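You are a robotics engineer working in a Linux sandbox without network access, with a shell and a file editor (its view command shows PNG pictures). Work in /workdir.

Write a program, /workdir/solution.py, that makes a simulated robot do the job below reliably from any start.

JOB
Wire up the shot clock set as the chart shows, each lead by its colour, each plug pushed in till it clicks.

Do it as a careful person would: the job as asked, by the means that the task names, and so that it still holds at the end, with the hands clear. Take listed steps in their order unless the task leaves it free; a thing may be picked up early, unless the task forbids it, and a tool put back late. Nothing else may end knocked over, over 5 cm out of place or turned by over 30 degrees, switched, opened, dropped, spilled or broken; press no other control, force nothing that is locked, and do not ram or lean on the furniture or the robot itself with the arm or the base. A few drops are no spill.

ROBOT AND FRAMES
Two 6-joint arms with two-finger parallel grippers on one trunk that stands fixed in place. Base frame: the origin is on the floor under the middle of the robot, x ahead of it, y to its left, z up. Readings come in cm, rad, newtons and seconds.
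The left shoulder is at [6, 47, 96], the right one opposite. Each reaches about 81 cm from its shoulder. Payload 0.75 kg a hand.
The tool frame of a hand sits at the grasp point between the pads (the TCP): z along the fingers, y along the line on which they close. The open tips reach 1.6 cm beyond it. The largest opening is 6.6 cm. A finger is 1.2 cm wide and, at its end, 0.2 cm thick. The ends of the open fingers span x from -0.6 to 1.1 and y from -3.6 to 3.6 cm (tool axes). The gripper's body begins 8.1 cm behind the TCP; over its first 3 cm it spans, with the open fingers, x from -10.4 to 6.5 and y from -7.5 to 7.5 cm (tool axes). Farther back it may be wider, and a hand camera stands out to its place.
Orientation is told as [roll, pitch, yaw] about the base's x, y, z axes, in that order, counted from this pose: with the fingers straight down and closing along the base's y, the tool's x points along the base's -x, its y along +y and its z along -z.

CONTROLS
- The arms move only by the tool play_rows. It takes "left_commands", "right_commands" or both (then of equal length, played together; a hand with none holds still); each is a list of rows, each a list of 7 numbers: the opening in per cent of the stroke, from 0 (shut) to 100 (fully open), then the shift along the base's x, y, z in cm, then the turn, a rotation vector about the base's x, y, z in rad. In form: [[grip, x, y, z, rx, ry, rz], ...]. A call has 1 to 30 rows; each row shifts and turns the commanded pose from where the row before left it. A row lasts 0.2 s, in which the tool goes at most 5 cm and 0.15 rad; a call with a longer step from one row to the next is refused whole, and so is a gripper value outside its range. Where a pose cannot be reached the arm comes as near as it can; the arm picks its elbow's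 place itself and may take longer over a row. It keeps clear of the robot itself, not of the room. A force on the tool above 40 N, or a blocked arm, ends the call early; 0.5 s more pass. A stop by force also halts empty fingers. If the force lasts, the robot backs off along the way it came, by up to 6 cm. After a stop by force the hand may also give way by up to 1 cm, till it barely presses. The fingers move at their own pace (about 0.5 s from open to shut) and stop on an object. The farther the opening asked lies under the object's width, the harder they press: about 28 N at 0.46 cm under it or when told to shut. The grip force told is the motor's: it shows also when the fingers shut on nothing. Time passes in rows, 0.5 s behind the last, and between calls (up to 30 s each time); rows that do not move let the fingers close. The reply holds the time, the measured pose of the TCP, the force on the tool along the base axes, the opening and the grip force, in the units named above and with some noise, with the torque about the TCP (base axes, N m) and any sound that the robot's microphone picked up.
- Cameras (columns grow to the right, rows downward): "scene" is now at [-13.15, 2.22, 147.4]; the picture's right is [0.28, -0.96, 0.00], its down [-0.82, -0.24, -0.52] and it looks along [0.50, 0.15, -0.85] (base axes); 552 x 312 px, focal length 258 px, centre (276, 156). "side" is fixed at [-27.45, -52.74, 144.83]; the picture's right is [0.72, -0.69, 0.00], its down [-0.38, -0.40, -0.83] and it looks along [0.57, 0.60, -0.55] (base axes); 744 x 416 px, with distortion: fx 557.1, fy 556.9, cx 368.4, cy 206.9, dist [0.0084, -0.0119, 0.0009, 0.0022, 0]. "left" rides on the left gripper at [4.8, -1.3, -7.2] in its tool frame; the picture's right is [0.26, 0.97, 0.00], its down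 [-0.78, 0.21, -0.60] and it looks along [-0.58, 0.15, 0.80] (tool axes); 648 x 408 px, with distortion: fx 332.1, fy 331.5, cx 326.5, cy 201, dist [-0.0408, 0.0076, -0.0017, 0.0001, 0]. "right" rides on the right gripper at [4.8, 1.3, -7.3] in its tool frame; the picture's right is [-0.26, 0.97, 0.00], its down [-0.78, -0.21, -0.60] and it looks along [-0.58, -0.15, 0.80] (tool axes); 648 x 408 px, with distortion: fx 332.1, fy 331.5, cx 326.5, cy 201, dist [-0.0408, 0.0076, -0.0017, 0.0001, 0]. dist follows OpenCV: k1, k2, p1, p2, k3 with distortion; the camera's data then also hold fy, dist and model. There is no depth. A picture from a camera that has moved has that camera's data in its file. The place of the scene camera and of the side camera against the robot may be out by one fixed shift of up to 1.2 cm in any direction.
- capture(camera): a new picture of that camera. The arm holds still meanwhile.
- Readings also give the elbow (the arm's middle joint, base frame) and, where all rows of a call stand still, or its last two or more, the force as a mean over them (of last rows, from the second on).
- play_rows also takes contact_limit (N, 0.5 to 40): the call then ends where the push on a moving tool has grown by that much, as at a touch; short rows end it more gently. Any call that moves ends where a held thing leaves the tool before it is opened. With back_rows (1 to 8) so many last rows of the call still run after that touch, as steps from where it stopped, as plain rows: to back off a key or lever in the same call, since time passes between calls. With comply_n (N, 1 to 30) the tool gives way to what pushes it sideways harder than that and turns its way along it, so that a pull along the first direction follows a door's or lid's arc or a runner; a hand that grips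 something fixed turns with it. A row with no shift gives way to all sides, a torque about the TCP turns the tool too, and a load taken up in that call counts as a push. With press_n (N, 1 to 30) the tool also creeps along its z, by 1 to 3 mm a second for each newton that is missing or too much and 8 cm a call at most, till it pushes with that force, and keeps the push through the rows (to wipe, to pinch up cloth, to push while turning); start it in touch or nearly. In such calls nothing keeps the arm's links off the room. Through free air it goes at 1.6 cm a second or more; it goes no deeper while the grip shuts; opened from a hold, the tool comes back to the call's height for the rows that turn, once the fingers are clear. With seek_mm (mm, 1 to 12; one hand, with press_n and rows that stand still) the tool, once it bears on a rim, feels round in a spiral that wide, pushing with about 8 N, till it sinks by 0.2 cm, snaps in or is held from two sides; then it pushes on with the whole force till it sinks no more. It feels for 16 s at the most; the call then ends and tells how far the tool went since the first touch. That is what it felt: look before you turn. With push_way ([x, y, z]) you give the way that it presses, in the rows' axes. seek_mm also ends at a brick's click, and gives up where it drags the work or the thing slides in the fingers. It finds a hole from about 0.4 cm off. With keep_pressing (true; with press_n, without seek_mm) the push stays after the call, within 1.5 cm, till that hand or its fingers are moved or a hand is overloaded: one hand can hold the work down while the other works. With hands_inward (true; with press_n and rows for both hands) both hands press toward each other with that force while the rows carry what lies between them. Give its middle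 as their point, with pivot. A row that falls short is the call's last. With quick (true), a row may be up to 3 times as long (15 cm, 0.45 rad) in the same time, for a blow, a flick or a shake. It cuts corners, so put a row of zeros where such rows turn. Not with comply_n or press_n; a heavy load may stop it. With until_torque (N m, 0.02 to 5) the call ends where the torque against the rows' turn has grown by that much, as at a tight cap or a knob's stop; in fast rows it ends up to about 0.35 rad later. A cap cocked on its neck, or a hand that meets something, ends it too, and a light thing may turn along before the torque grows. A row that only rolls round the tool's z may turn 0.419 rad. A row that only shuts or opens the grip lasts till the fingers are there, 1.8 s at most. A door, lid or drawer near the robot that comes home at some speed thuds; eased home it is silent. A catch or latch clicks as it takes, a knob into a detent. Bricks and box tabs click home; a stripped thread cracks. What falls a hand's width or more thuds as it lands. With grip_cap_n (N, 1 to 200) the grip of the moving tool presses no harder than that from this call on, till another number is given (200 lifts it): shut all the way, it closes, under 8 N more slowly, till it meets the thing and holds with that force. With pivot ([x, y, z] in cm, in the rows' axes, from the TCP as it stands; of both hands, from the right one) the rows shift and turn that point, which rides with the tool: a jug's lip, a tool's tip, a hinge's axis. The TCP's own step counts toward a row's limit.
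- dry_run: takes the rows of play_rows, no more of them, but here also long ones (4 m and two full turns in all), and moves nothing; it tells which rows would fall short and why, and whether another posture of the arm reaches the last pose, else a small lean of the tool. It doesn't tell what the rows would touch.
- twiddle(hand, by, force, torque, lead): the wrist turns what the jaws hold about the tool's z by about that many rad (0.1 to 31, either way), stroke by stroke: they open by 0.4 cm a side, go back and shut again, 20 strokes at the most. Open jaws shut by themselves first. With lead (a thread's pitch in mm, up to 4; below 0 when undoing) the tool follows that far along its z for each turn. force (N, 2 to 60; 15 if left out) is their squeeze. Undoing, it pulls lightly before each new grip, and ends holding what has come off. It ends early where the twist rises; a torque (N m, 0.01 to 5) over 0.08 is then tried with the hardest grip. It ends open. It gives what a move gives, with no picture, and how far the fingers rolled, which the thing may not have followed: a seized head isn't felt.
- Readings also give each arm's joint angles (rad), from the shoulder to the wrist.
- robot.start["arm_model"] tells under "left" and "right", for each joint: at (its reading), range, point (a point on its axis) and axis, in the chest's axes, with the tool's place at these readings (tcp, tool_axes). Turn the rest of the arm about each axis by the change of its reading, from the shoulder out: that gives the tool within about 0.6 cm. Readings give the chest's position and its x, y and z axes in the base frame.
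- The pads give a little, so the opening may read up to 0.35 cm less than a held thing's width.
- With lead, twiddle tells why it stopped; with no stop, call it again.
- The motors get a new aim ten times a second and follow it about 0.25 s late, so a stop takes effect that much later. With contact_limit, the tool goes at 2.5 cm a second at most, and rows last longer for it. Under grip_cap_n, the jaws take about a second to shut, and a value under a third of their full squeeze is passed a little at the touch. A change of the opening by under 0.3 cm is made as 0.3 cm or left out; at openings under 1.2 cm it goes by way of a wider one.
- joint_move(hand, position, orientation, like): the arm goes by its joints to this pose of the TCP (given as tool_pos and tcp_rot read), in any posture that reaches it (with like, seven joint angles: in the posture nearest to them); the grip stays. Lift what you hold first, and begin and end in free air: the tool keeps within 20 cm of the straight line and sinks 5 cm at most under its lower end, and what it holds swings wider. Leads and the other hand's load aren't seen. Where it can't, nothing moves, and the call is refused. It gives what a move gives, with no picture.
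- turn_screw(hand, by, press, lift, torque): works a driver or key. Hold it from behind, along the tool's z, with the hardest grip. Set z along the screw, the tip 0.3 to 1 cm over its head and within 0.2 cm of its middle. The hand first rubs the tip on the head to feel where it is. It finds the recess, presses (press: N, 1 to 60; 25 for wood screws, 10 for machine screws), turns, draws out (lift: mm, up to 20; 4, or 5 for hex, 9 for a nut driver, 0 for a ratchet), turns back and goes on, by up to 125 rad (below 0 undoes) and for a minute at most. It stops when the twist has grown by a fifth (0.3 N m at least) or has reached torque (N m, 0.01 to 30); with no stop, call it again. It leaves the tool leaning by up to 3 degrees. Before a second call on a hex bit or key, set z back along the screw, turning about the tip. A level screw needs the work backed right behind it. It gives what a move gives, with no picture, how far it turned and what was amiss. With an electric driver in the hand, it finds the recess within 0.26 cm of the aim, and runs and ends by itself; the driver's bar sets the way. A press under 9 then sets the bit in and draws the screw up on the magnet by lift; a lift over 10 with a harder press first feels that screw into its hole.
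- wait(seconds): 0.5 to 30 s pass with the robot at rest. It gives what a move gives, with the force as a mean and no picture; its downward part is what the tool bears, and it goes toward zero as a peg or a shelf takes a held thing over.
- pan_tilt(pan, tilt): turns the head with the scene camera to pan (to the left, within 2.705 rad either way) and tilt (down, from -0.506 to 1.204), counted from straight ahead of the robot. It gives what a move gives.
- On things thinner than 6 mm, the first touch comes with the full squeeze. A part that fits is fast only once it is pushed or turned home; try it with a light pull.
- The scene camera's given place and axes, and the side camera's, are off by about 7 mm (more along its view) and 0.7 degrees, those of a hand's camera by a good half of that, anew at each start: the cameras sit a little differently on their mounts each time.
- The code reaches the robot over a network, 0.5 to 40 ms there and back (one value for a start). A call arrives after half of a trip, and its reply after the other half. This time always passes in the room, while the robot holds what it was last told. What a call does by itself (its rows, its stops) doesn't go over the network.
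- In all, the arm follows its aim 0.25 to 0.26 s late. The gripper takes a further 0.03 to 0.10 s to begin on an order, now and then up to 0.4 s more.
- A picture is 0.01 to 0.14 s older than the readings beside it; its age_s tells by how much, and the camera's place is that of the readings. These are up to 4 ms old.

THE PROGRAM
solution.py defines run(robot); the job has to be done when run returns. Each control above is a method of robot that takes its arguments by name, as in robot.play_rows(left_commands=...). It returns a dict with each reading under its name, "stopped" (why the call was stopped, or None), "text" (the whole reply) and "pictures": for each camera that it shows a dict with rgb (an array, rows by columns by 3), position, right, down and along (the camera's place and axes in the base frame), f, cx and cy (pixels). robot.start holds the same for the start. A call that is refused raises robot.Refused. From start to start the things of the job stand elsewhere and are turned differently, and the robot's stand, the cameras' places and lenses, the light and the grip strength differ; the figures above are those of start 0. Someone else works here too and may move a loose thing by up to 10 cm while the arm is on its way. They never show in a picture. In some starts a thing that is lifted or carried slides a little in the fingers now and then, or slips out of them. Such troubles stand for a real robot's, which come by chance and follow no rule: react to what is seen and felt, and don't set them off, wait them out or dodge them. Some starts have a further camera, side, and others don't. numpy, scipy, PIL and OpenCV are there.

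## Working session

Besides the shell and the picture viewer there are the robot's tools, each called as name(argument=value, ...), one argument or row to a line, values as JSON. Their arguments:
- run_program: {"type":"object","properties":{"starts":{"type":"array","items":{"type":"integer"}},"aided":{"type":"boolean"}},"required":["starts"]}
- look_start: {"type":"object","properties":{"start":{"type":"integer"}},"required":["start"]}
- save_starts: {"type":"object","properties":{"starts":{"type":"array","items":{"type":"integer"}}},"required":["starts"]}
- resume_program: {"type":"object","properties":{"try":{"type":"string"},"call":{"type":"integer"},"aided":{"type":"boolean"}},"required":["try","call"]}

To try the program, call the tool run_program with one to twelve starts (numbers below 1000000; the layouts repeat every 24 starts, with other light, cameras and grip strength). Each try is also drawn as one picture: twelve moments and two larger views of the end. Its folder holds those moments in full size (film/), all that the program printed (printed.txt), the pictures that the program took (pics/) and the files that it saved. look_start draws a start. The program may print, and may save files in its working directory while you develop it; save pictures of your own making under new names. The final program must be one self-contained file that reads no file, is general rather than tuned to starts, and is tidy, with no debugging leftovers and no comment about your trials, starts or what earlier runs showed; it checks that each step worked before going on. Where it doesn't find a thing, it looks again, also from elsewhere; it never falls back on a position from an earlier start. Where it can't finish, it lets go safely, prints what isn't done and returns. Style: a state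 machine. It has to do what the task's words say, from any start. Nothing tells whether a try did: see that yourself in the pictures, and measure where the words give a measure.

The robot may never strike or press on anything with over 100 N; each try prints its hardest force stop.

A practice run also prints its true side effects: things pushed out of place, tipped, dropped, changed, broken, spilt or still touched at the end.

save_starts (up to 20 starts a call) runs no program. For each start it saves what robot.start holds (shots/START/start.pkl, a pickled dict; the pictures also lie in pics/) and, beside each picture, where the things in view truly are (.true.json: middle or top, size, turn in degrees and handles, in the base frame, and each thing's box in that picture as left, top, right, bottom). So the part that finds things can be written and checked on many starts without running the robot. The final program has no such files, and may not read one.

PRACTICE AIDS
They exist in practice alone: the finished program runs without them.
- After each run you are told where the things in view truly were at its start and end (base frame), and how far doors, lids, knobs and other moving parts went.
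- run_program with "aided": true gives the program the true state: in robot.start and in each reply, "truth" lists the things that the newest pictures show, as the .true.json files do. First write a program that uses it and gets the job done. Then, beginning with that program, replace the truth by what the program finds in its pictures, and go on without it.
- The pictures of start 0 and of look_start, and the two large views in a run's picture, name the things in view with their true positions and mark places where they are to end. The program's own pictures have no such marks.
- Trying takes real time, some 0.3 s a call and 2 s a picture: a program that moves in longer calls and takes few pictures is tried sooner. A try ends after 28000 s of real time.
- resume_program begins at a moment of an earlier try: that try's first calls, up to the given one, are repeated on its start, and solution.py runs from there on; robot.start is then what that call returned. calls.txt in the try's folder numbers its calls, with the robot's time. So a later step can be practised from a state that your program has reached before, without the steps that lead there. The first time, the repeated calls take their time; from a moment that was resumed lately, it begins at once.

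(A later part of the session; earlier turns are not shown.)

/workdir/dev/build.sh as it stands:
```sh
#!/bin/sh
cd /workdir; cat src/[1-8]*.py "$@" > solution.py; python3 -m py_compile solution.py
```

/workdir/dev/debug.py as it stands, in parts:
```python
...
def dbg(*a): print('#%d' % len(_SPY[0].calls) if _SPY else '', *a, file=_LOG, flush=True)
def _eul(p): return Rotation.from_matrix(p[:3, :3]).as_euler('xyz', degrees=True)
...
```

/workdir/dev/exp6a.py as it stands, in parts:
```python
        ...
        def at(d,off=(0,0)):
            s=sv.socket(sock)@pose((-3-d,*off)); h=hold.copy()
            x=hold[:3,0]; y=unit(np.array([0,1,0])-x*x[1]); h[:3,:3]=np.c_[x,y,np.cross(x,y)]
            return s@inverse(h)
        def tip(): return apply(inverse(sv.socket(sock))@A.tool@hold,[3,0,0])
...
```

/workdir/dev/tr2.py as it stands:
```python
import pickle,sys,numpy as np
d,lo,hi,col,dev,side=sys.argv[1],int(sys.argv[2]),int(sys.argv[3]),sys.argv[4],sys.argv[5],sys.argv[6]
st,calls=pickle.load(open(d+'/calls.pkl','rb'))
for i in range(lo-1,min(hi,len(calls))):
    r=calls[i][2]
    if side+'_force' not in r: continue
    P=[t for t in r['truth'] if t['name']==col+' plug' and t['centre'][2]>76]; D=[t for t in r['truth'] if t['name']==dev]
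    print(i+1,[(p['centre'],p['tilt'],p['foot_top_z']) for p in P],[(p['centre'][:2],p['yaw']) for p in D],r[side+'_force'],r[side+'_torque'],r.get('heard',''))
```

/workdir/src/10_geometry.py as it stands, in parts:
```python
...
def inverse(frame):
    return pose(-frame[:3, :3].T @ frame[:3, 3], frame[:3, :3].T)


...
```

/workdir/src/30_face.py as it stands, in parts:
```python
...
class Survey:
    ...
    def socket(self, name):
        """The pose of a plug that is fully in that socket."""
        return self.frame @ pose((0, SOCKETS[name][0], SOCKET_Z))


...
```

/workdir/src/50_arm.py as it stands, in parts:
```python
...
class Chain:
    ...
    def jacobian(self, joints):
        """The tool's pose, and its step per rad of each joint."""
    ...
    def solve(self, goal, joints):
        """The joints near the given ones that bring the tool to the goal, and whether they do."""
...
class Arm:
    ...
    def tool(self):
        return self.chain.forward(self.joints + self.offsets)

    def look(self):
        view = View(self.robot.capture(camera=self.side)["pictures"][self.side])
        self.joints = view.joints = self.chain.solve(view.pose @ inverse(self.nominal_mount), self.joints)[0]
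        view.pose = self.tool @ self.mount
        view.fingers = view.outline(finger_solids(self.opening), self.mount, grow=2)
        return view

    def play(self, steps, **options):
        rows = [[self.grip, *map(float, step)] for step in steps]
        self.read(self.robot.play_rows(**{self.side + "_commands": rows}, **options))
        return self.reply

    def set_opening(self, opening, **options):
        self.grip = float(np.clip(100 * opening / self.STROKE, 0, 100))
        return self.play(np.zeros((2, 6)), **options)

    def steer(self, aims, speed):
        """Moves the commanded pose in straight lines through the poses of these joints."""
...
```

```bash
cd /workdir && cat shots/0/pics/000_scene.true.json | head -150; ls shots/0 shots/0/pics
```

```text
{"time_s": 0.0, "things": [{"name": "blue lead", "centre": [30.7, 30.5, 73.5], "corners": [[27.4, 19.5, 73.6], [31.7, 19.2, 73.2], [34.3, 43.8, 73.7], [30.3, 44.0, 73.7]], "top_z": 74.0, "box": [202, 125, 272, 159]}, {"name": "blue plug", "centre": [30.4, 47.3, 73.7], "size": [1.4, 1.4, 7.0], "yaw": 26.0, "tilt": 90, "foot_top_z": [73.0, 74.4], "box": [184, 128, 202, 135]}, {"name": "blue plug", "centre": [34.4, 47.1, 73.7], "size": [1.4, 1.4, 7.0], "yaw": -22.0, "tilt": 90, "foot_top_z": [73.0, 74.4], "box": [190, 120, 208, 126]}, {"name": "red lead", "centre": [23.5, 20.9, 73.4], "corners": [[20.0, 10.0, 73.5], [24.2, 9.6, 73.2], [27.3, 34.2, 73.7], [23.3, 34.4, 73.7]], "top_z": 73.7, "box": [219, 147, 293, 179]}, {"name": "red plug", "centre": [23.5, 37.7, 73.7], "size": [1.4, 1.4, 7.0], "yaw": 7.0, "tilt": 90, "foot_top_z": [73.0, 74.4], "box": [201, 150, 219, 158]}, {"name": "red plug", "centre": [27.5, 37.5, 73.7], "size": [1.4, 1.4, 7.0], "yaw": -2.0, "tilt": 90, "foot_top_z": [73.0, 74.5], "box":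 [206, 141, 225, 148]}, {"name": "yellow lead", "centre": [34.4, 20.3, 73.6], "corners": [[30.3, 9.6, 73.9], [34.5, 9.1, 73.3], [37.9, 34.3, 73.7], [37.9, 34.3, 73.7]], "top_z": 74.0, "box": [236, 123, 303, 159]}, {"name": "yellow plug", "centre": [39.9, 34.1, 73.8], "size": [1.4, 1.4, 7.0], "yaw": -51.0, "tilt": 87, "foot_top_z": [72.8, 74.7], "box": [232, 114, 244, 125]}, {"name": "yellow plug", "centre": [38.0, 37.6, 73.7], "size": [1.4, 1.4, 7.0], "yaw": 74.0, "tilt": 91, "foot_top_z": [73.0, 74.5], "box": [218, 118, 236, 125]}, {"name": "white lead", "centre": [30.7, -20.2, 74.3], "corners": [[27.8, -29.2, 74.3], [32.6, -29.5, 74.3], [34.9, -8.9, 74.8], [27.9, -8.5, 75.1]], "top_z": 75.1, "box": [353, 159, 425, 198]}, {"name": "white plug", "centre": [35.1, -5.6, 74.8], "size": [1.4, 1.4, 7.0], "yaw": -3.0, "tilt": 90, "foot_top_z": [74.0, 75.5], "box": [335, 152, 357, 160]}, {"name": "possession arrow", "centre": [50.8, -25.8, 79.8], "size": [16.0, 9.0, 11.5], "yaw": -87.0, "tilt": 0, "foot_top_z": [74.0, 85.5], "box": [387, 98, 456, 149]}, {"name": "game horn", "centre": [47.8, 37.1, 79.8], "size": [11.0, 9.0, 11.5], "yaw": -87.0, "tilt": 0, "foot_top_z": [74.0, 85.5], "box": [215, 68, 254, 113]}, {"name": "shot clock", "centre": [48.6, 21.2, 80.8], "size": [16.0, 9.0, 13.5], "yaw": -87.0, "tilt": 0, "foot_top_z": [74.0, 87.5], "box": [252, 69, 306, 122]}, {"name": "hand switch board", "centre": [30.9, -17.4, 73.5], "size": [36.0, 15.0, 1.0], "yaw": -93.0, "tilt": 0, "foot_top_z": [73.0, 74.0], "box": [318, 143, 442, 219]}]}shots/0:
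pics
start.pkl

shots/0/pics:
000_left.json
000_left.png
000_left.true.json
000_right.json
000_right.png
000_right.true.json
000_scene.json
000_scene.png
000_scene.true.json
000_side.json
000_side.png
000_side.true.json
```

View /workdir/start0/pics/000_side.png

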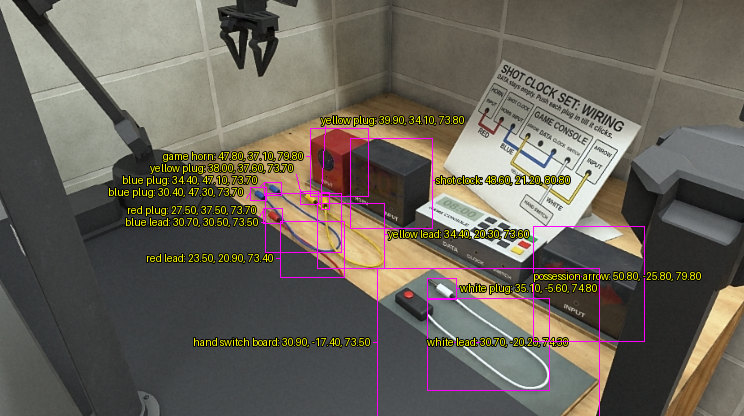

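```bash
cd /workdir && sed -n 1,125p runs/009_start3/log.txt | cut -c1-150
```

```text
#9 move [ 0.29 -0.09  0.5  -0.01 -0.02 -0.  ]
#11 move [ 0.18 -0.23 -0.1  -0.01  0.   -0.01]
#13 move [ 0.01 -0.3   0.35 -0.01  0.   -0.  ]
#15 move [-0.12  0.04  0.53 -0.    0.    0.  ]
#18 move [ 0.18  0.01  0.31  0.01 -0.   -0.01]
#20 move [0.19 0.19 0.31 0.01 0.   0.  ]
#22 move [-0.04  0.28  0.47  0.01 -0.    0.01]
#24 move [ 0.06  0.02  0.1  -0.01 -0.   -0.01]
#29       cand white 1.52 1.0 [ 41.94 -11.1   74.59] 87
#29       cand white 0.94 0.02 [ 21.83 -31.05  74.67] 56
#29       cand white 0.92 0.14 [ 20.85 -24.55  74.77] 68
#29       cand white 0.91 0.06 [ 21.08 -29.3   74.73] -27
#29       cand white 0.9 0.04 [ 21.48 -30.06  74.7 ] 31
#32 hover [ 41.91 -11.19  74.91] [-0.16  1.32 88.42] 0.78125
#35 low [ 41.94 -10.97  74.72] [ 3.03 -0.78 88.65] 0.6192893401015228
#36  down [ 0.35  0.32  0.22  0.01 -0.01  0.  ] [-6.3 -5.6  4.8]
#37  down [ 0.22  0.06  0.05  0.   -0.   -0.01] [-6.8 -5.1  4.3]
#38  down [ 0.01 -0.07  0.02 -0.    0.   -0.  ] [-5.6 -3.9  4.6]
#39  down [ 0.06 -0.09  0.1  -0.    0.   -0.  ] [-6.3 -3.7  3.9]
#40 closed 1.32 32.6
#40   guess [-1.33  0.    2.02] [-176.91  -29.37 -179.93]
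#41   hold [-1.23  0.01  1.93] [ 174.87  -30.61 -179.76] 0.4
#43   hold [-1.26  0.01  1.97] [ 177.08  -30.47 -179.78] 0.31
#45  tip 2.8 [-2.72  0.23 -0.14] [-6.2 -9.1  4. ]
#47  marks 11
#47   hold [-1.32  0.01  2.  ] [179.32 -29.5  179.69] 0.68
#47   seen tip [-2.18  0.23  0.09]
#47  tip 2.1 [-2.17  0.23  0.08] [-6.3 -9.2  3.3]
#48  tip 1.5 [-1.52  0.07  0.02] [-7.4 -9.8  2.5]
#50  marks 11
#50   hold [-1.26  0.02  1.94] [179.88 -30.1  179.91] 0.64
#50   seen tip [-1.05 -0.03 -0.09]
#50  tip 1.0 [-1.04 -0.02 -0.09] [-6.4 -9.9  3.4]
#51  tip 0.6 [-0.53 -0.04  0.05] [-2.  -1.7  3.8]
#53  marks 11
#53   hold [-1.25  0.02  1.93] [ 179.8   -30.15 -179.97] 0.62
#53   seen tip [-0.54 -0.07 -0.05]
#53  tip 0.35 [-0.54 -0.06 -0.06] [-7.7 -8.3  3.8]
#54  push 0 f 0 [-0.22 -0.01 -0.08] [-0.03  0.08 -0.21] [ 0.9 -1.1  0.5] 
#55  push 1 f 0 [0.1  0.06 0.04] [-0.17 -0.1  -0.01] [ 0.8 -0.7 -1.9] 
#56  push 2 f 0 [ 0.46 -0.    0.04] [-0.17 -0.1  -0.01] [ 0.1 -1.3 -0.7] 
#57  push 3 f 0 [ 0.87 -0.    0.07] [-0.08 -0.1  -0.3 ] [-1.3 -1.7 -1. ] 
#58   hold [-1.29  0.01  1.96] [ 179.73  -29.58 -179.94] 0.7
#59  push 4 f 0 [ 1.05  0.04 -0.  ] [-0.27  0.3  -0.16] [-2.8 -3.8  2.6] 
#60  push 5 f 0 [1.1  0.04 0.01] [-0.28  0.41 -0.17] [-5.3 -4.1  2.1] 
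#61  push 6 f 2 [ 1.29  0.04 -0.01] [-0.02  0.14 -0.25] [0.4 4.9 1.7] 
#62  push 7 f 2 [ 1.32  0.04 -0.01] [-0.16  0.01 -0.11] [-1.7  2.6  3.1] 
#63   hold [-1.3  -0.01  1.93] [ 179.91  -28.76 -179.29] 0.7
#64  push 8 f 4 [ 1.51 -0.01  0.05] [-0.01 -0.53  0.33] [-6.1 -2.   2.2] 
#65  push 9 f 4 [ 1.73 -0.    0.03] [ 0.22 -0.24  0.41] [-6.  -1.6  1.2] 
#66  push 10 f 4 [ 1.88  0.01 -0.02] [ 0.54  0.18 -0.26] [-10.   -4.    1.9] 
#67  push 11 f 4 [ 1.92  0.01 -0.02] [ 0.54  0.18 -0.26] [-10.7  -4.8   3.1] 
#68   hold [-1.34 -0.02  1.94] [-179.77  -27.89 -179.4 ] 0.7
#69  push 12 f 6 [ 2.03 -0.    0.03] [0.42 0.09 0.16] [-11.4  -4.    1.3] 
#70  push 13 f 8 [2.22 0.01 0.03] [0.41 0.09 0.16] [-11.6  -2.6   1.8] 
#71  push 14 f 8 [2.42 0.03 0.03] [0.42 0.03 0.21] [-8.7  0.7  1.7] 
#72  push 15 f 8 [2.55 0.01 0.05] [ 0.52 -0.08  0.04] [-12.1  -2.8   2. ] 
#73   hold [-1.34 -0.02  1.94] [ 179.74  -28.   -179.32] 0.71
#74  push 16 f 8 [2.69 0.01 0.02] [ 0.18 -0.08  0.02] [-12.9  -3.4   2.2] 
#75  push 17 f 8 [2.88 0.01 0.02] [ 0.22 -0.08 -0.07] [-13.   -3.8   1.7] 
#76  push 18 f 8 [ 3.04 -0.    0.02] [ 0.22 -0.08 -0.07] [-12.9  -2.7   1.5] 
#77  push 19 f 8 [ 3.14 -0.    0.02] [ 0.07 -0.09 -0.09] [-12.6  -3.8   4.2] 
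#78   hold [-1.33 -0.02  1.94] [ 179.85  -28.01 -179.35] 0.71
#79  push 20 f 8 [3.16 0.01 0.02] [-0.18 -0.1  -0.14] [-16.3  -5.2   3.7] 
#80  push 21 f 10 [ 3.17  0.01 -0.01] [-0.1   0.25  0.02] [-16.8  -3.8   4.3] 
#81  push 22 f 12 [ 3.39 -0.05 -0.  ] [-0.19  0.13  0.37] [-13.9  -0.9   0.1] 
#82  push 23 f 12 [ 3.68 -0.13 -0.02] [-0.28  0.01  0.49] [-16.3  -2.2   4. ] 
#83   hold [-1.33 -0.    1.94] [-179.95  -27.89 -179.94] 0.7
#84  push 24 f 12 [ 3.96 -0.16  0.01] [-0.53  0.    0.99] [-18.1  -3.8   2.9] 
#85  push 25 f 10 [ 4.77 -0.49  0.05] [-0.69 -0.64  1.17] [-8.7 -0.2  0.5] 
#86  push 26 f 8 [ 5.56 -0.61 -0.01] [-0.29 -0.1   0.08] [-12.6  -6.2   2.5] 
#87  push 27 f 6 [ 6.21 -0.53 -0.05] [-0.09  0.08  0.19] [-12.7  -6.9   2.9] 
#88   hold [-1.27  0.17  1.9 ] [-177.3   -27.7   173.92] 0.57
#89  push 28 f 4 [ 6.25 -0.41 -0.13] [-0.87  0.8   1.26] [-18.2 -12.8   9.2] 
#90  push 29 f 4 [ 6.34 -0.41 -0.13] [-0.78  0.68  0.91] [-14.   -8.5   7.6] 
#91  push 30 f 6 [ 6.45 -0.46 -0.09] [-0.36  0.15  0.12] [-13.7  -6.1   7.3] 
#92  push 31 f 6 [ 6.46 -0.45 -0.09] [-0.36  0.15  0.12] [-19.1 -11.8   5.5] 
#93   hold [-1.21  0.32  1.86] [-174.86  -26.91  167.27] 0.53
#94  push 32 f 8 [ 6.78 -0.39 -0.02] [-0.91 -0.41  0.87] [-12.2  -3.5   2.3] 
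#95  push 33 f 6 [ 6.97 -0.4  -0.05] [-0.99 -0.17 -0.1 ] [-20.2 -12.4   4.7] 
#96  push 34 f 6 [ 7.01 -0.4  -0.07] [-0.77 -0.09 -0.23] [-19.8 -12.1   4.4] 
#97  push 35 f 8 [ 7.12 -0.42 -0.07] [-0.61  0.   -0.32] [-14.2  -5.3   3.9] 
#98   hold [-1.22  0.44  2.02] [-175.56  -30.03  163.07] 0.45
#99  push 36 f 8 [ 7.8  -0.41 -0.08] [-2.89 -0.07 -0.47] [-7.2 -0.4 -1.4] 
#100  push 37 f 6 [ 7.91 -0.37 -0.09] [-4.34  0.14 -0.21] [-18.6 -10.7   3.6] 
#101  push 38 f 6 [ 7.94 -0.37 -0.1 ] [-4.46  0.28 -0.25] [-13.3  -6.2   2.5] 
#102  push 39 f 8 [ 8.3  -0.33 -0.07] [-4.12 -0.2   0.25] [-2.2  6.8 -0.8] 
#103   hold [-1.08  0.42  2.04] [-176.37  -33.48  163.23] 0.57
#104   hold [-1.04  0.43  1.99] [-175.83  -33.89  163.38] 0.55
#115       cand red 1.46 0.91 [29.46 39.58 73.61] 102
#115       cand red 1.34 1.0 [33.35 40.45 73.6 ] 102
#118 hover [33.36 40.04 73.91] [  6.08   3.74 102.91] 1.0
#121 low [33.23 40.43 73.5 ] [ -8.79   0.5  102.2 ] 0.9156626506024096
#122  down [-0.18  0.39 -0.13  0.01  0.    0.  ] [ 2.1 -1.7  3.5]
#123  down [ 0.02 -0.11  0.07  0.   -0.    0.  ] [-2.8  1.6  3.6]
#124  down [ 0.18 -0.18 -0.02 -0.   -0.   -0.  ] [-2.2  1.1  4.3]
#125  down [ 0.06 -0.08 -0.02  0.    0.    0.  ] [-2.7  1.5  4.5]
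#126 closed 1.32 33.6
#126   guess [-1.23  0.    2.12] [171.41 -30.63 179.9 ]
#127   hold [-1.34  0.02  2.19] [-177.03  -29.9  -179.92] 0.8
#129   hold [-1.26 -0.01  2.08] [-178.52  -30.59 -179.91] 0.96
#131  tip 2.8 [-2.89 -0.06 -0.12] [-6.6  4.5  4.1]
#133  marks 6
#133   hold [-1.3   0.01  2.09] [-176.24  -29.91  179.78] 0.76
#133   seen tip [-2.08 -0.21 -0.  ]
#133  tip 2.1 [-2.04 -0.2  -0.01] [-7.1  5.1  4.8]
#134  tip 1.5 [-1.43 -0.02  0.08] [-7.2  3.9  3.8]
#136  marks 6
#136   hold [-1.32  0.01  2.13] [-175.32  -29.8   179.93] 0.8
#136   seen tip [-0.97 -0.07 -0.02]
#136  tip 1.0 [-0.96 -0.04 -0.02] [-8.3  4.5  3.9]
#137  tip 0.6 [-0.58 -0.02  0.03] [-7.9  4.3  2.7]
#139  marks 7
#139   hold [-1.36  0.02  2.18] [-176.21  -29.47  179.98] 0.8
#139   seen tip [-0.42  0.04 -0.03]
#139  tip 0.35 [-0.35  0.04 -0.06] [-7.8  4.7  4. ]
#140  push 0 f 0 [-0.15 -0.02 -0.02] [ 3.71 -0.09  0.04] [-0.1 -0.2 -0.4] 
#141  push 1 f 0 [ 0.13  0.01 -0.  ] [ 3.73 -0.05  0.05] [ 0.3  0.9 -0.3] 
#142  push 2 f 0 [ 0.31 -0.07  0.04] [ 3.54 -0.04  0.12] [-1.6  0.7 -0.4] 
#143  push 3 f 0 [ 0.32 -0.05  0.02] [ 3.54 -0.05  0.23] [-4.4  1.4  3.4] 
#144   hold [-1.36  0.01  2.18] [-176.69  -29.37 -179.85] 0.91
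#145  push 4 f 2 [0.64 0.04 0.05] [ 3.76 -0.15 -0.49] [ 0.2  0.2 -0.9] 
#146  push 5 f 0 [ 0.83  0.05 -0.  ] [ 3.47  0.15 -0.  ] [-1.4 -0.4  0.3] 
#147  push 6 f 0 [ 1.04  0.04 -0.01] [3.38 0.29 0.07] [ 0.3 -0.6 -1.2] 
#148  push 7 f 0 [ 1.13  0.02 -0.01] [3.39 0.11 0.01] [-2.5  0.8  3.2] 
```

```bash
cd /workdir && python3 dev/tr2.py runs/009_start3 50 80 white "game console" right | cut -c1-200; python3 dev/tr2.py runs/009_start3 138 175 red "shot clock" left | cut -c1-200
```

```text
51 [([48.1, -9.5, 77.6], 91, [76.8, 78.4])] [([56.4, -0.1], -88.0)] [-2.0, -1.7, 3.8] [-0.26, 0.16, -0.23] 
52 [([48.1, -9.5, 77.5], 91, [76.7, 78.2])] [([56.4, -0.1], -88.0)] [-7.7, -8.3, 3.8] [-0.09, -0.01, -0.04] 
54 [([48.4, -9.5, 77.4], 91, [76.7, 78.2])] [([56.4, -0.1], -88.0)] [-6.8, -9.4, 4.3] [0.13, 0.06, -0.01] 
55 [([48.7, -9.4, 77.6], 91, [76.8, 78.3])] [([56.4, -0.1], -88.0)] [-6.9, -9.0, 1.9] [0.26, -0.09, 0.22] 
56 [([49.1, -9.4, 77.6], 91, [76.8, 78.4])] [([56.4, -0.1], -88.0)] [-7.6, -9.6, 3.1] [0.19, -0.15, 0.2] 
57 [([49.5, -9.4, 77.6], 91, [76.8, 78.4])] [([56.4, -0.1], -88.0)] [-9.0, -10.0, 2.8] [0.24, -0.18, 0.22] 
59 [([49.6, -9.4, 77.6], 91, [76.8, 78.4])] [([56.4, -0.1], -88.0)] [-10.5, -12.1, 6.4] [0.21, -0.23, 0.08] 
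60 [([49.7, -9.4, 77.6], 91, [76.8, 78.4])] [([56.4, -0.1], -88.0)] [-13.0, -12.4, 5.9] [0.23, -0.2, 0.04] 
61 [([49.8, -9.4, 77.6], 91, [76.8, 78.4])] [([56.4, -0.1], -88.0)] [-7.3, -3.4, 5.5] [-0.11, 0.23, -0.22] 
62 [([49.8, -9.4, 77.6], 91, [76.8, 78.4])] [([56.4, -0.1], -88.0)] [-9.4, -5.7, 6.9] [-0.25, 0.23, -0.33] 
64 [([50.1, -9.4, 77.6], 91, [76.8, 78.4])] [([56.4, -0.1], -88.0)] [-13.8, -10.3, 6.0] [-0.23, -0.01, -0.08] 
65 [([50.3, -9.4, 77.6], 91, [76.8, 78.4])] [([56.4, -0.1], -88.0)] [-13.7, -9.9, 5.0] [-0.04, -0.06, 0.05] 
66 [([50.4, -9.4, 77.6], 91, [76.8, 78.4])] [([56.4, -0.1], -88.0)] [-17.7, -12.3, 5.7] [0.19, -0.18, 0.12] 
67 [([50.5, -9.3, 77.6], 91, [76.8, 78.4])] [([56.4, -0.1], -88.0)] [-18.4, -13.1, 6.9] [0.19, -0.2, 0.07] 
69 [([50.6, -9.4, 77.6], 90, [76.9, 78.4])] [([56.5, -0.1], -88.0)] [-19.1, -12.3, 5.1] [0.16, -0.19, 0.16] 
70 [([50.7, -9.4, 77.6], 90, [76.9, 78.4])] [([56.5, -0.1], -88.0)] [-19.3, -10.9, 5.6] [0.1, 0.01, -0.05] 
71 [([50.9, -9.4, 77.6], 90, [76.9, 78.4])] [([56.5, -0.1], -88.0)] [-16.4, -7.6, 5.5] [-0.09, 0.12, -0.12] 
72 [([51.1, -9.3, 77.6], 90, [76.9, 78.4])] [([56.5, -0.1], -88.0)] [-19.8, -11.1, 5.8] [-0.07, -0.07, 0.01] 
74 [([51.2, -9.3, 77.6], 90, [76.9, 78.4])] [([56.5, -0.1], -88.0)] [-20.6, -11.7, 6.0] [0.02, -0.08, 0.06] 
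75 [([51.4, -9.3, 77.6], 90, [76.9, 78.4])] [([56.5, -0.1], -88.0)] [-20.7, -12.1, 5.5] [0.2, -0.16, 0.14] 
76 [([51.5, -9.3, 77.6], 90, [76.9, 78.4])] [([56.5, -0.1], -87.0)] [-20.6, -11.0, 5.3] [0.19, -0.2, 0.17] snap
77 [([51.7, -9.3, 77.6], 90, [76.9, 78.4])] [([56.5, -0.1], -87.0)] [-20.3, -12.1, 8.0] [0.39, 0.08, 0.0] 
79 [([51.7, -9.3, 77.6], 90, [76.9, 78.4])] [([56.5, -0.1], -87.0)] [-24.0, -13.5, 7.5] [0.27, -0.1, 0.12] 
80 [([51.7, -9.3, 77.6], 90, [76.9, 78.4])] [([56.5, -0.1], -87.0)] [-24.5, -12.1, 8.1] [-0.1, -0.12, 0.01] 
138 [([46.7, 27.6, 77.5], 90, [76.7, 78.2])] [([55.4, 23.4], -88.0)] [-7.8, 4.7, 4.0] [0.26, -0.05, 0.07] 
140 [([46.9, 27.5, 77.5], 90, [76.8, 78.3])] [([55.4, 23.4], -88.0)] [-7.9, 4.5, 3.6] [0.06, -0.02, 0.01] 
141 [([47.2, 27.5, 77.6], 90, [76.8, 78.3])] [([55.4, 23.4], -88.0)] [-7.5, 5.6, 3.7] [0.09, -0.01, 0.01] 
142 [([47.4, 27.5, 77.6], 90, [76.8, 78.3])] [([55.4, 23.4], -88.0)] [-9.4, 5.4, 3.6] [-0.11, -0.08, -0.11] 
143 [([47.4, 27.5, 77.6], 90, [76.8, 78.3])] [([55.4, 23.4], -88.0)] [-12.2, 6.1, 7.4] [0.03, -0.18, 0.01] 
145 [([47.7, 27.6, 77.6], 91, [76.8, 78.4])] [([55.4, 23.4], -88.0)] [-7.6, 4.9, 3.1] [-0.05, 0.01, -0.11] 
146 [([47.9, 27.6, 77.6], 91, [76.8, 78.4])] [([55.4, 23.4], -88.0)] [-9.2, 4.3, 4.3] [0.27, -0.05, 0.1] 
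147 [([48.1, 27.6, 77.6], 91, [76.9, 78.4])] [([55.4, 23.4], -88.0)] [-7.5, 4.1, 2.8] [0.06, -0.01, -0.03] 
148 [([48.2, 27.6, 77.6], 91, [76.8, 78.4])] [([55.4, 23.4], -88.0)] [-10.3, 5.5, 7.2] [-0.16, -0.1, 0.0] 
150 [([48.3, 27.6, 77.6], 91, [76.8, 78.4])] [([55.4, 23.4], -88.0)] [-13.2, 6.5, 6.4] [-0.12, -0.12, -0.06] 
151 [([48.3, 27.6, 77.6], 91, [76.8, 78.4])] [([55.4, 23.4], -88.0)] [-14.7, 6.9, 8.1] [-0.12, -0.12, -0.08] 
152 [([48.4, 27.6, 77.6], 91, [76.8, 78.4])] [([55.4, 23.4], -88.0)] [-14.9, 3.1, 9.1] [0.0, 0.05, 0.24] 
153 [([48.4, 27.6, 77.6], 92, [76.7, 78.4])] [([55.4, 23.4], -88.0)] [-18.4, 7.0, 9.0] [-0.01, -0.08, -0.01] 
155 [([48.9, 27.6, 77.6], 91, [76.8, 78.4])] [([55.4, 23.4], -88.0)] [-11.8, 4.1, 3.2] [-0.21, -0.01, -0.17] 
156 [([49.0, 27.6, 77.6], 91, [76.8, 78.4])] [([55.4, 23.4], -88.0)] [-15.4, 6.2, 6.7] [-0.18, -0.07, -0.14] 
157 [([49.0, 27.6, 77.6], 91, [76.8, 78.4])] [([55.4, 23.4], -88.0)] [-16.2, 5.3, 6.8] [0.19, -0.13, 0.08] 
158 [([49.1, 27.6, 77.6], 91, [76.8, 78.4])] [([55.4, 23.4], -88.0)] [-16.9, 2.6, 11.1] [-0.21, 0.12, 0.17] 
160 [([49.1, 27.6, 77.6], 91, [76.8, 78.4])] [([55.4, 23.4], -88.0)] [-21.8, 6.1, 6.6] [-0.22, -0.08, 0.0] 
161 [([49.2, 27.6, 77.6], 91, [76.8, 78.4])] [([55.5, 23.4], -88.0)] [-23.6, 6.4, 6.7] [-0.23, -0.01, -0.17] 
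162 [([49.4, 27.8, 77.6], 91, [76.9, 78.4])] [([55.6, 23.4], -89.0)] [-18.9, 3.2, 4.6] [-0.13, 0.28, 0.08] 
163 [([49.5, 27.8, 77.6], 91, [76.9, 78.4])] [([55.6, 23.5], -89.0)] [-22.9, 4.9, 4.8] [-0.22, 0.13, -0.21] 
165 [([49.6, 27.8, 77.6], 90, [76.9, 78.4])] [([55.7, 23.5], -89.0)] [-25.2, 6.8, 6.0] [-0.2, 0.04, -0.21] 
166 [([50.4, 28.3, 77.7], 90, [76.9, 78.5])] [([56.3, 23.7], -92.0)] [-14.9, 4.1, 1.0] [-0.08, 0.11, -0.41] 
167 [([50.8, 28.3, 77.7], 90, [76.9, 78.4])] [([56.7, 23.7], -92.0)] [-22.8, 7.3, 6.7] [-0.25, -0.06, -0.53] 
168 [([51.2, 28.2, 77.7], 90, [76.9, 78.4])] [([57.2, 23.7], -91.0)] [-20.5, 6.6, 7.3] [-0.05, 0.09, -0.35] 
170 [([51.2, 28.2, 77.6], 90, [76.9, 78.4])] [([57.2, 23.7], -91.0)] [-25.8, 8.8, 12.9] [-0.23, 0.15, -0.47] 
171 [([51.7, 28.1, 77.6], 90, [76.9, 78.4])] [([57.7, 23.6], -90.0)] [-15.6, 4.3, 3.8] [0.22, 0.23, -0.39] 
172 [([51.7, 28.1, 77.6], 91, [76.9, 78.4])] [([57.7, 23.6], -90.0)] [-25.9, 9.1, 13.6] [-0.27, 0.19, -0.44] 
173 [([52.2, 28.0, 77.6], 91, [76.9, 78.4])] [([58.2, 23.6], -90.0)] [-17.6, 5.3, 4.5] [-0.09, 0.07, -0.44] 
175 [([52.2, 28.0, 77.6], 91, [76.9, 78.4])] [([58.2, 23.6], -90.0)] [-25.1, 8.0, 9.2] [-0.24, -0.03, -0.59] 
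```

```bash
cd /workdir && cat > dev/exp6b.py <<'EOF'

RESUME=('009_start3',156)
def trial(A,sv,sock,at,tip,lag,K,way,F0,hold,refit,**kw):
    def rep(t):
        r=A.reply; P=[t for t in r['truth'] if t['name']=='red plug' and t['centre'][2]>76]; D=[t for t in r['truth'] if t['name']=='shot clock']
        dbg(t,tip(),_eul(inverse(sv.socket(sock))@A.tool@hold),A.force-F0,r['left_torque'],[(p['centre'],p['tilt']) for p in P],[(p['centre'][:2],p['yaw']) for p in D],r.get('heard',''))
        return r.get('heard')
    def aim(f,fd):
        goal=at(-tip()[0]-.15)
        q=A.chain.solve(goal,A.joints+A.offsets)[0]; J=A.chain.jacobian(q)[1]
        return q-A.offsets+lag+J[:3].T@(way*f-[0,0,fd])/K
    A.look()
    for f,fd in [(4,4),(4,8),(4,12),(6,12),(8,12),(10,12),(12,12),(14,12),(16,12),(18,12),(20,12),(22,12),(22,12),(22,12)]:
        A.steer([aim(f,fd)],.6)
        if rep((f,fd)): break
        if tip()[0]>4.5: break
    A.look()
EOF
dev/build.sh dev/exp6a.py dev/exp6b.py dev/debug.py
```

```text
(no output)
```

resume_program(
  try="009_start3",
  call=156,
  aided=true,
)

```text
start 3: the program ran to its end; ended at 170 s after 16 calls; force stops 0; side effects: clock red lead b is still touched; picture: runs/012_start3/film.png
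truly, at the start (base frame, cm): blue lead middle [44.8, 30.7, 73.3]; blue plug middle [39.7, 46.8, 73.8], turned 13.0 degrees; blue plug middle [43.8, 47.7, 73.7], turned 2.0 degrees; red lead middle [34.4, 22.5, 73.4]; red plug middle [30.3, 38.8, 73.7], turned 21.0 degrees; red plug middle [34.2, 39.6, 73.7], turned 24.0 degrees; yellow lead middle [44.3, 20.1, 73.4]; yellow plug middle [41.1, 36.7, 73.7], turned 35.0 degrees; yellow plug middle [45.4, 37.1, 73.7], turned 6.0 degrees; white lead middle [38.3, -26.7, 74.3]; white plug middle [42.3, -11.9, 74.8], turned -2.0 degrees; game horn middle [54.5, 39.3, 79.8], turned -88.0 degrees; shot clock middle [55.2, 23.4, 80.8], turned -88.0 degrees; possession arrow middle [57.1, -23.6, 79.8], turned -88.0 degrees; hand switch board middle [38.4, -23.8, 73.5], turned -92.0 degrees
truly, at the end (base frame, cm): blue lead middle [44.8, 30.7, 73.3]; blue plug middle [39.7, 46.8, 73.8], turned 13.0 degrees; blue plug middle [43.8, 47.7, 73.7], turned 2.0 degrees; red lead middle [31.2, 21.3, 74.1]; red plug middle [30.5, 38.6, 73.7], turned -178.0 degrees; red plug middle [49.2, 27.7, 77.6], turned 14.0 degrees; yellow lead middle [44.3, 20.1, 73.4]; yellow plug middle [41.1, 36.7, 73.7], turned 35.0 degrees; yellow plug middle [45.4, 37.1, 73.7], turned 6.0 degrees; white lead middle [42.9, -21.8, 75.0]; white plug middle [56.6, -9.4, 77.6], turned -83.0 degrees; shot clock middle [55.6, 23.4, 80.8], turned -88.0 degrees; game horn middle [54.9, 39.4, 79.8], turned -88.0 degrees; shot clock set board middle [56.5, 6.4, 73.5], turned -88.0 degrees; hand switch board middle [38.4, -23.8, 73.5], turned -92.0 degrees; hand switch middle [35.3, -11.7, 75.3], turned -92.0 degrees
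```

```bash
cd /workdir && tail -15 runs/012_start3/log.txt | cut -c1-220
```

```text
#156  push 13 f 4 [1.96 0.05 0.01] [ 3.   -0.24 -0.12] [-7.6  1.5  2.7] 
#158 (4, 4) [ 2.01  0.05 -0.04] [ 3.04  0.1  -0.2 ] [-4.4 -0.3  6.9] [0.08, -0.09, 0.13] [([49.0, 27.6, 77.6], 91)] [([55.5, 23.4], -88.0)] 
#159 (4, 8) [ 2.04  0.06 -0.11] [2.89 0.08 0.01] [-4.3 -3.9 11.8] [0.18, 0.35, 0.2] [([49.1, 27.6, 77.6], 92)] [([55.5, 23.4], -88.0)] 
#160 (4, 12) [ 2.07  0.06 -0.12] [ 2.89 -0.05 -0.  ] [-3.2 -5.  15.3] [0.32, 0.32, 0.34] [([49.1, 27.6, 77.6], 92)] [([55.5, 23.4], -88.0)] 
#161 (6, 12) [ 2.04  0.06 -0.18] [ 2.77  0.61 -0.09] [-6.6 -2.8 12.2] [0.11, -0.09, 0.02] [([49.1, 27.6, 77.6], 92)] [([55.5, 23.4], -88.0)] 
#162 (8, 12) [ 2.08  0.07 -0.18] [2.78 0.33 0.08] [-5.9 -5.1 13.8] [-0.07, 0.33, 0.15] [([49.1, 27.6, 77.6], 92)] [([55.5, 23.4], -88.0)] 
#163 (10, 12) [ 2.08  0.07 -0.18] [2.78 0.33 0.08] [-8.1 -4.1 13.6] [0.02, 0.18, 0.23] [([49.1, 27.6, 77.6], 92)] [([55.5, 23.4], -88.0)] 
#164 (12, 12) [ 2.09  0.07 -0.18] [2.88 0.47 0.02] [-13.   -2.2  10.6] [-0.15, -0.09, -0.09] [([49.1, 27.6, 77.6], 92)] [([55.5, 23.4], -88.0)] 
#165 (14, 12) [ 2.11  0.09 -0.19] [2.88 0.48 0.02] [-12.2  -2.   11.1] [-0.28, 0.23, 0.02] [([49.1, 27.6, 77.6], 92)] [([55.5, 23.4], -88.0)] 
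#166 (16, 12) [ 2.18  0.15 -0.15] [2.89 0.22 0.13] [-13.3  -8.5  13.6] [0.13, 0.52, 0.36] [([49.1, 27.6, 77.6], 92)] [([55.5, 23.4], -88.0)] 
#167 (18, 12) [ 2.2   0.16 -0.15] [2.84 0.15 0.1 ] [-15.7  -6.6  14.3] [-0.02, 0.5, 0.27] [([49.2, 27.7, 77.6], 92)] [([55.6, 23.4], -88.0)] 
#168 (20, 12) [ 2.21  0.16 -0.15] [2.89 0.23 0.01] [-21.4  -2.5  11.4] [-0.15, 0.2, -0.1] [([49.2, 27.7, 77.6], 92)] [([55.6, 23.4], -88.0)] 
#169 (22, 12) [ 2.21  0.15 -0.17] [ 2.88  0.51 -0.09] [-21.4  -3.    9.5] [-0.01, 0.04, -0.04] [([49.2, 27.7, 77.6], 92)] [([55.6, 23.4], -88.0)] 
#170 (22, 12) [ 2.23  0.16 -0.17] [ 2.88  0.51 -0.09] [-22.1  -4.3   9.8] [-0.01, 0.2, 0.03] [([49.2, 27.7, 77.6], 92)] [([55.6, 23.4], -88.0)] 
#171 (22, 12) [ 2.24  0.15 -0.18] [ 2.88  0.52 -0.15] [-21.6  -3.9  11.1] [-0.06, 0.19, -0.04] [([49.2, 27.7, 77.6], 92)] [([55.6, 23.4], -88.0)] 
```

```bash
cd /workdir && cat > dev/exp6b.py <<'EOF'

RESUME=('009_start3',156)
def trial(A,sv,sock,at,tip,lag,K,way,F0,hold,refit,**kw):
    def rep(t):
        r=A.reply; P=[t for t in r['truth'] if t['name']=='red plug' and t['centre'][2]>76]; D=[t for t in r['truth'] if t['name']=='shot clock']
        dbg(t,tip(),_eul(inverse(sv.socket(sock))@A.tool@hold),A.force-F0,A.opening,r['left_grip_force'],[(p['centre'],p['tilt']) for p in P],[(p['centre'][:2],p['yaw']) for p in D],r.get('heard',''))
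        return r.get('heard')
    def aim(d,f):
        q=A.chain.solve(at(-d),A.joints+A.offsets)[0]; J=A.chain.jacobian(q)[1]
        return q-A.offsets+lag+J[:3].T@(way*f)/K
    A.look()
    for cap in (4,6,8,10,13,16):
        A.steer([aim(tip()[0]-.3,-3)],.6); A.set_opening(2.2); rep('open')
        A.steer([aim(.3,0)],.6); A.steer([aim(1.2,0)],.6); rep('back')
        A.set_opening(0,grip_cap_n=cap); A.play(np.zeros((4,6))); rep(('shut',cap)); f=0
        for k in range(12):
            t0=tip()[0]; A.steer([aim(t0+.3,f)],.6)
            if rep((cap,f)): A.look(); return
            if tip()[0]>2.7: break
            if tip()[0]-t0<.15: f+=3
        A.look()
EOF
dev/build.sh dev/exp6a.py dev/exp6b.py dev/debug.py
```

```text
(no output)
```

resume_program(
  try="009_start3",
  call=156,
  aided=true,
)

```text
start 3: the program ran to its end; ended at 245 s after 80 calls; force stops 0; side effects: clock red lead is still touched; picture: runs/013_start3/film.png
truly, at the start (base frame, cm): blue lead middle [44.8, 30.7, 73.3]; blue plug middle [39.7, 46.8, 73.8], turned 13.0 degrees; blue plug middle [43.8, 47.7, 73.7], turned 2.0 degrees; red lead middle [34.4, 22.5, 73.4]; red plug middle [30.3, 38.8, 73.7], turned 21.0 degrees; red plug middle [34.2, 39.6, 73.7], turned 24.0 degrees; yellow lead middle [44.3, 20.1, 73.4]; yellow plug middle [41.1, 36.7, 73.7], turned 35.0 degrees; yellow plug middle [45.4, 37.1, 73.7], turned 6.0 degrees; white lead middle [38.3, -26.7, 74.3]; white plug middle [42.3, -11.9, 74.8], turned -2.0 degrees; game horn middle [54.5, 39.3, 79.8], turned -88.0 degrees; shot clock middle [55.2, 23.4, 80.8], turned -88.0 degrees; possession arrow middle [57.1, -23.6, 79.8], turned -88.0 degrees; hand switch board middle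 [38.4, -23.8, 73.5], turned -92.0 degrees
truly, at the end (base frame, cm): blue lead middle [44.8, 30.7, 73.3]; blue plug middle [39.7, 46.8, 73.8], turned 13.0 degrees; blue plug middle [43.8, 47.7, 73.7], turned 2.0 degrees; red lead middle [35.9, 22.2, 74.4]; red plug middle [30.6, 38.7, 73.7], turned 177.0 degrees; red plug middle [53.6, 29.5, 77.7], turned 172.0 degrees; yellow lead middle [44.3, 20.1, 73.4]; yellow plug middle [41.1, 36.7, 73.7], turned 35.0 degrees; yellow plug middle [45.4, 37.1, 73.7], turned 6.0 degrees; white lead middle [42.9, -21.9, 75.0]; white plug middle [56.6, -9.5, 77.6], turned -83.0 degrees; shot clock middle [58.5, 23.7, 80.8], turned -103.0 degrees; game horn middle [54.9, 39.4, 79.8], turned -88.0 degrees; shot clock set board middle [56.6, 6.4, 73.5], turned -88.0 degrees; hand switch board middle [38.4, -23.8, 73.5], turned -92.0 degrees; hand switch middle [35.3, -11.7, 75.3], turned -92.0 degrees
```

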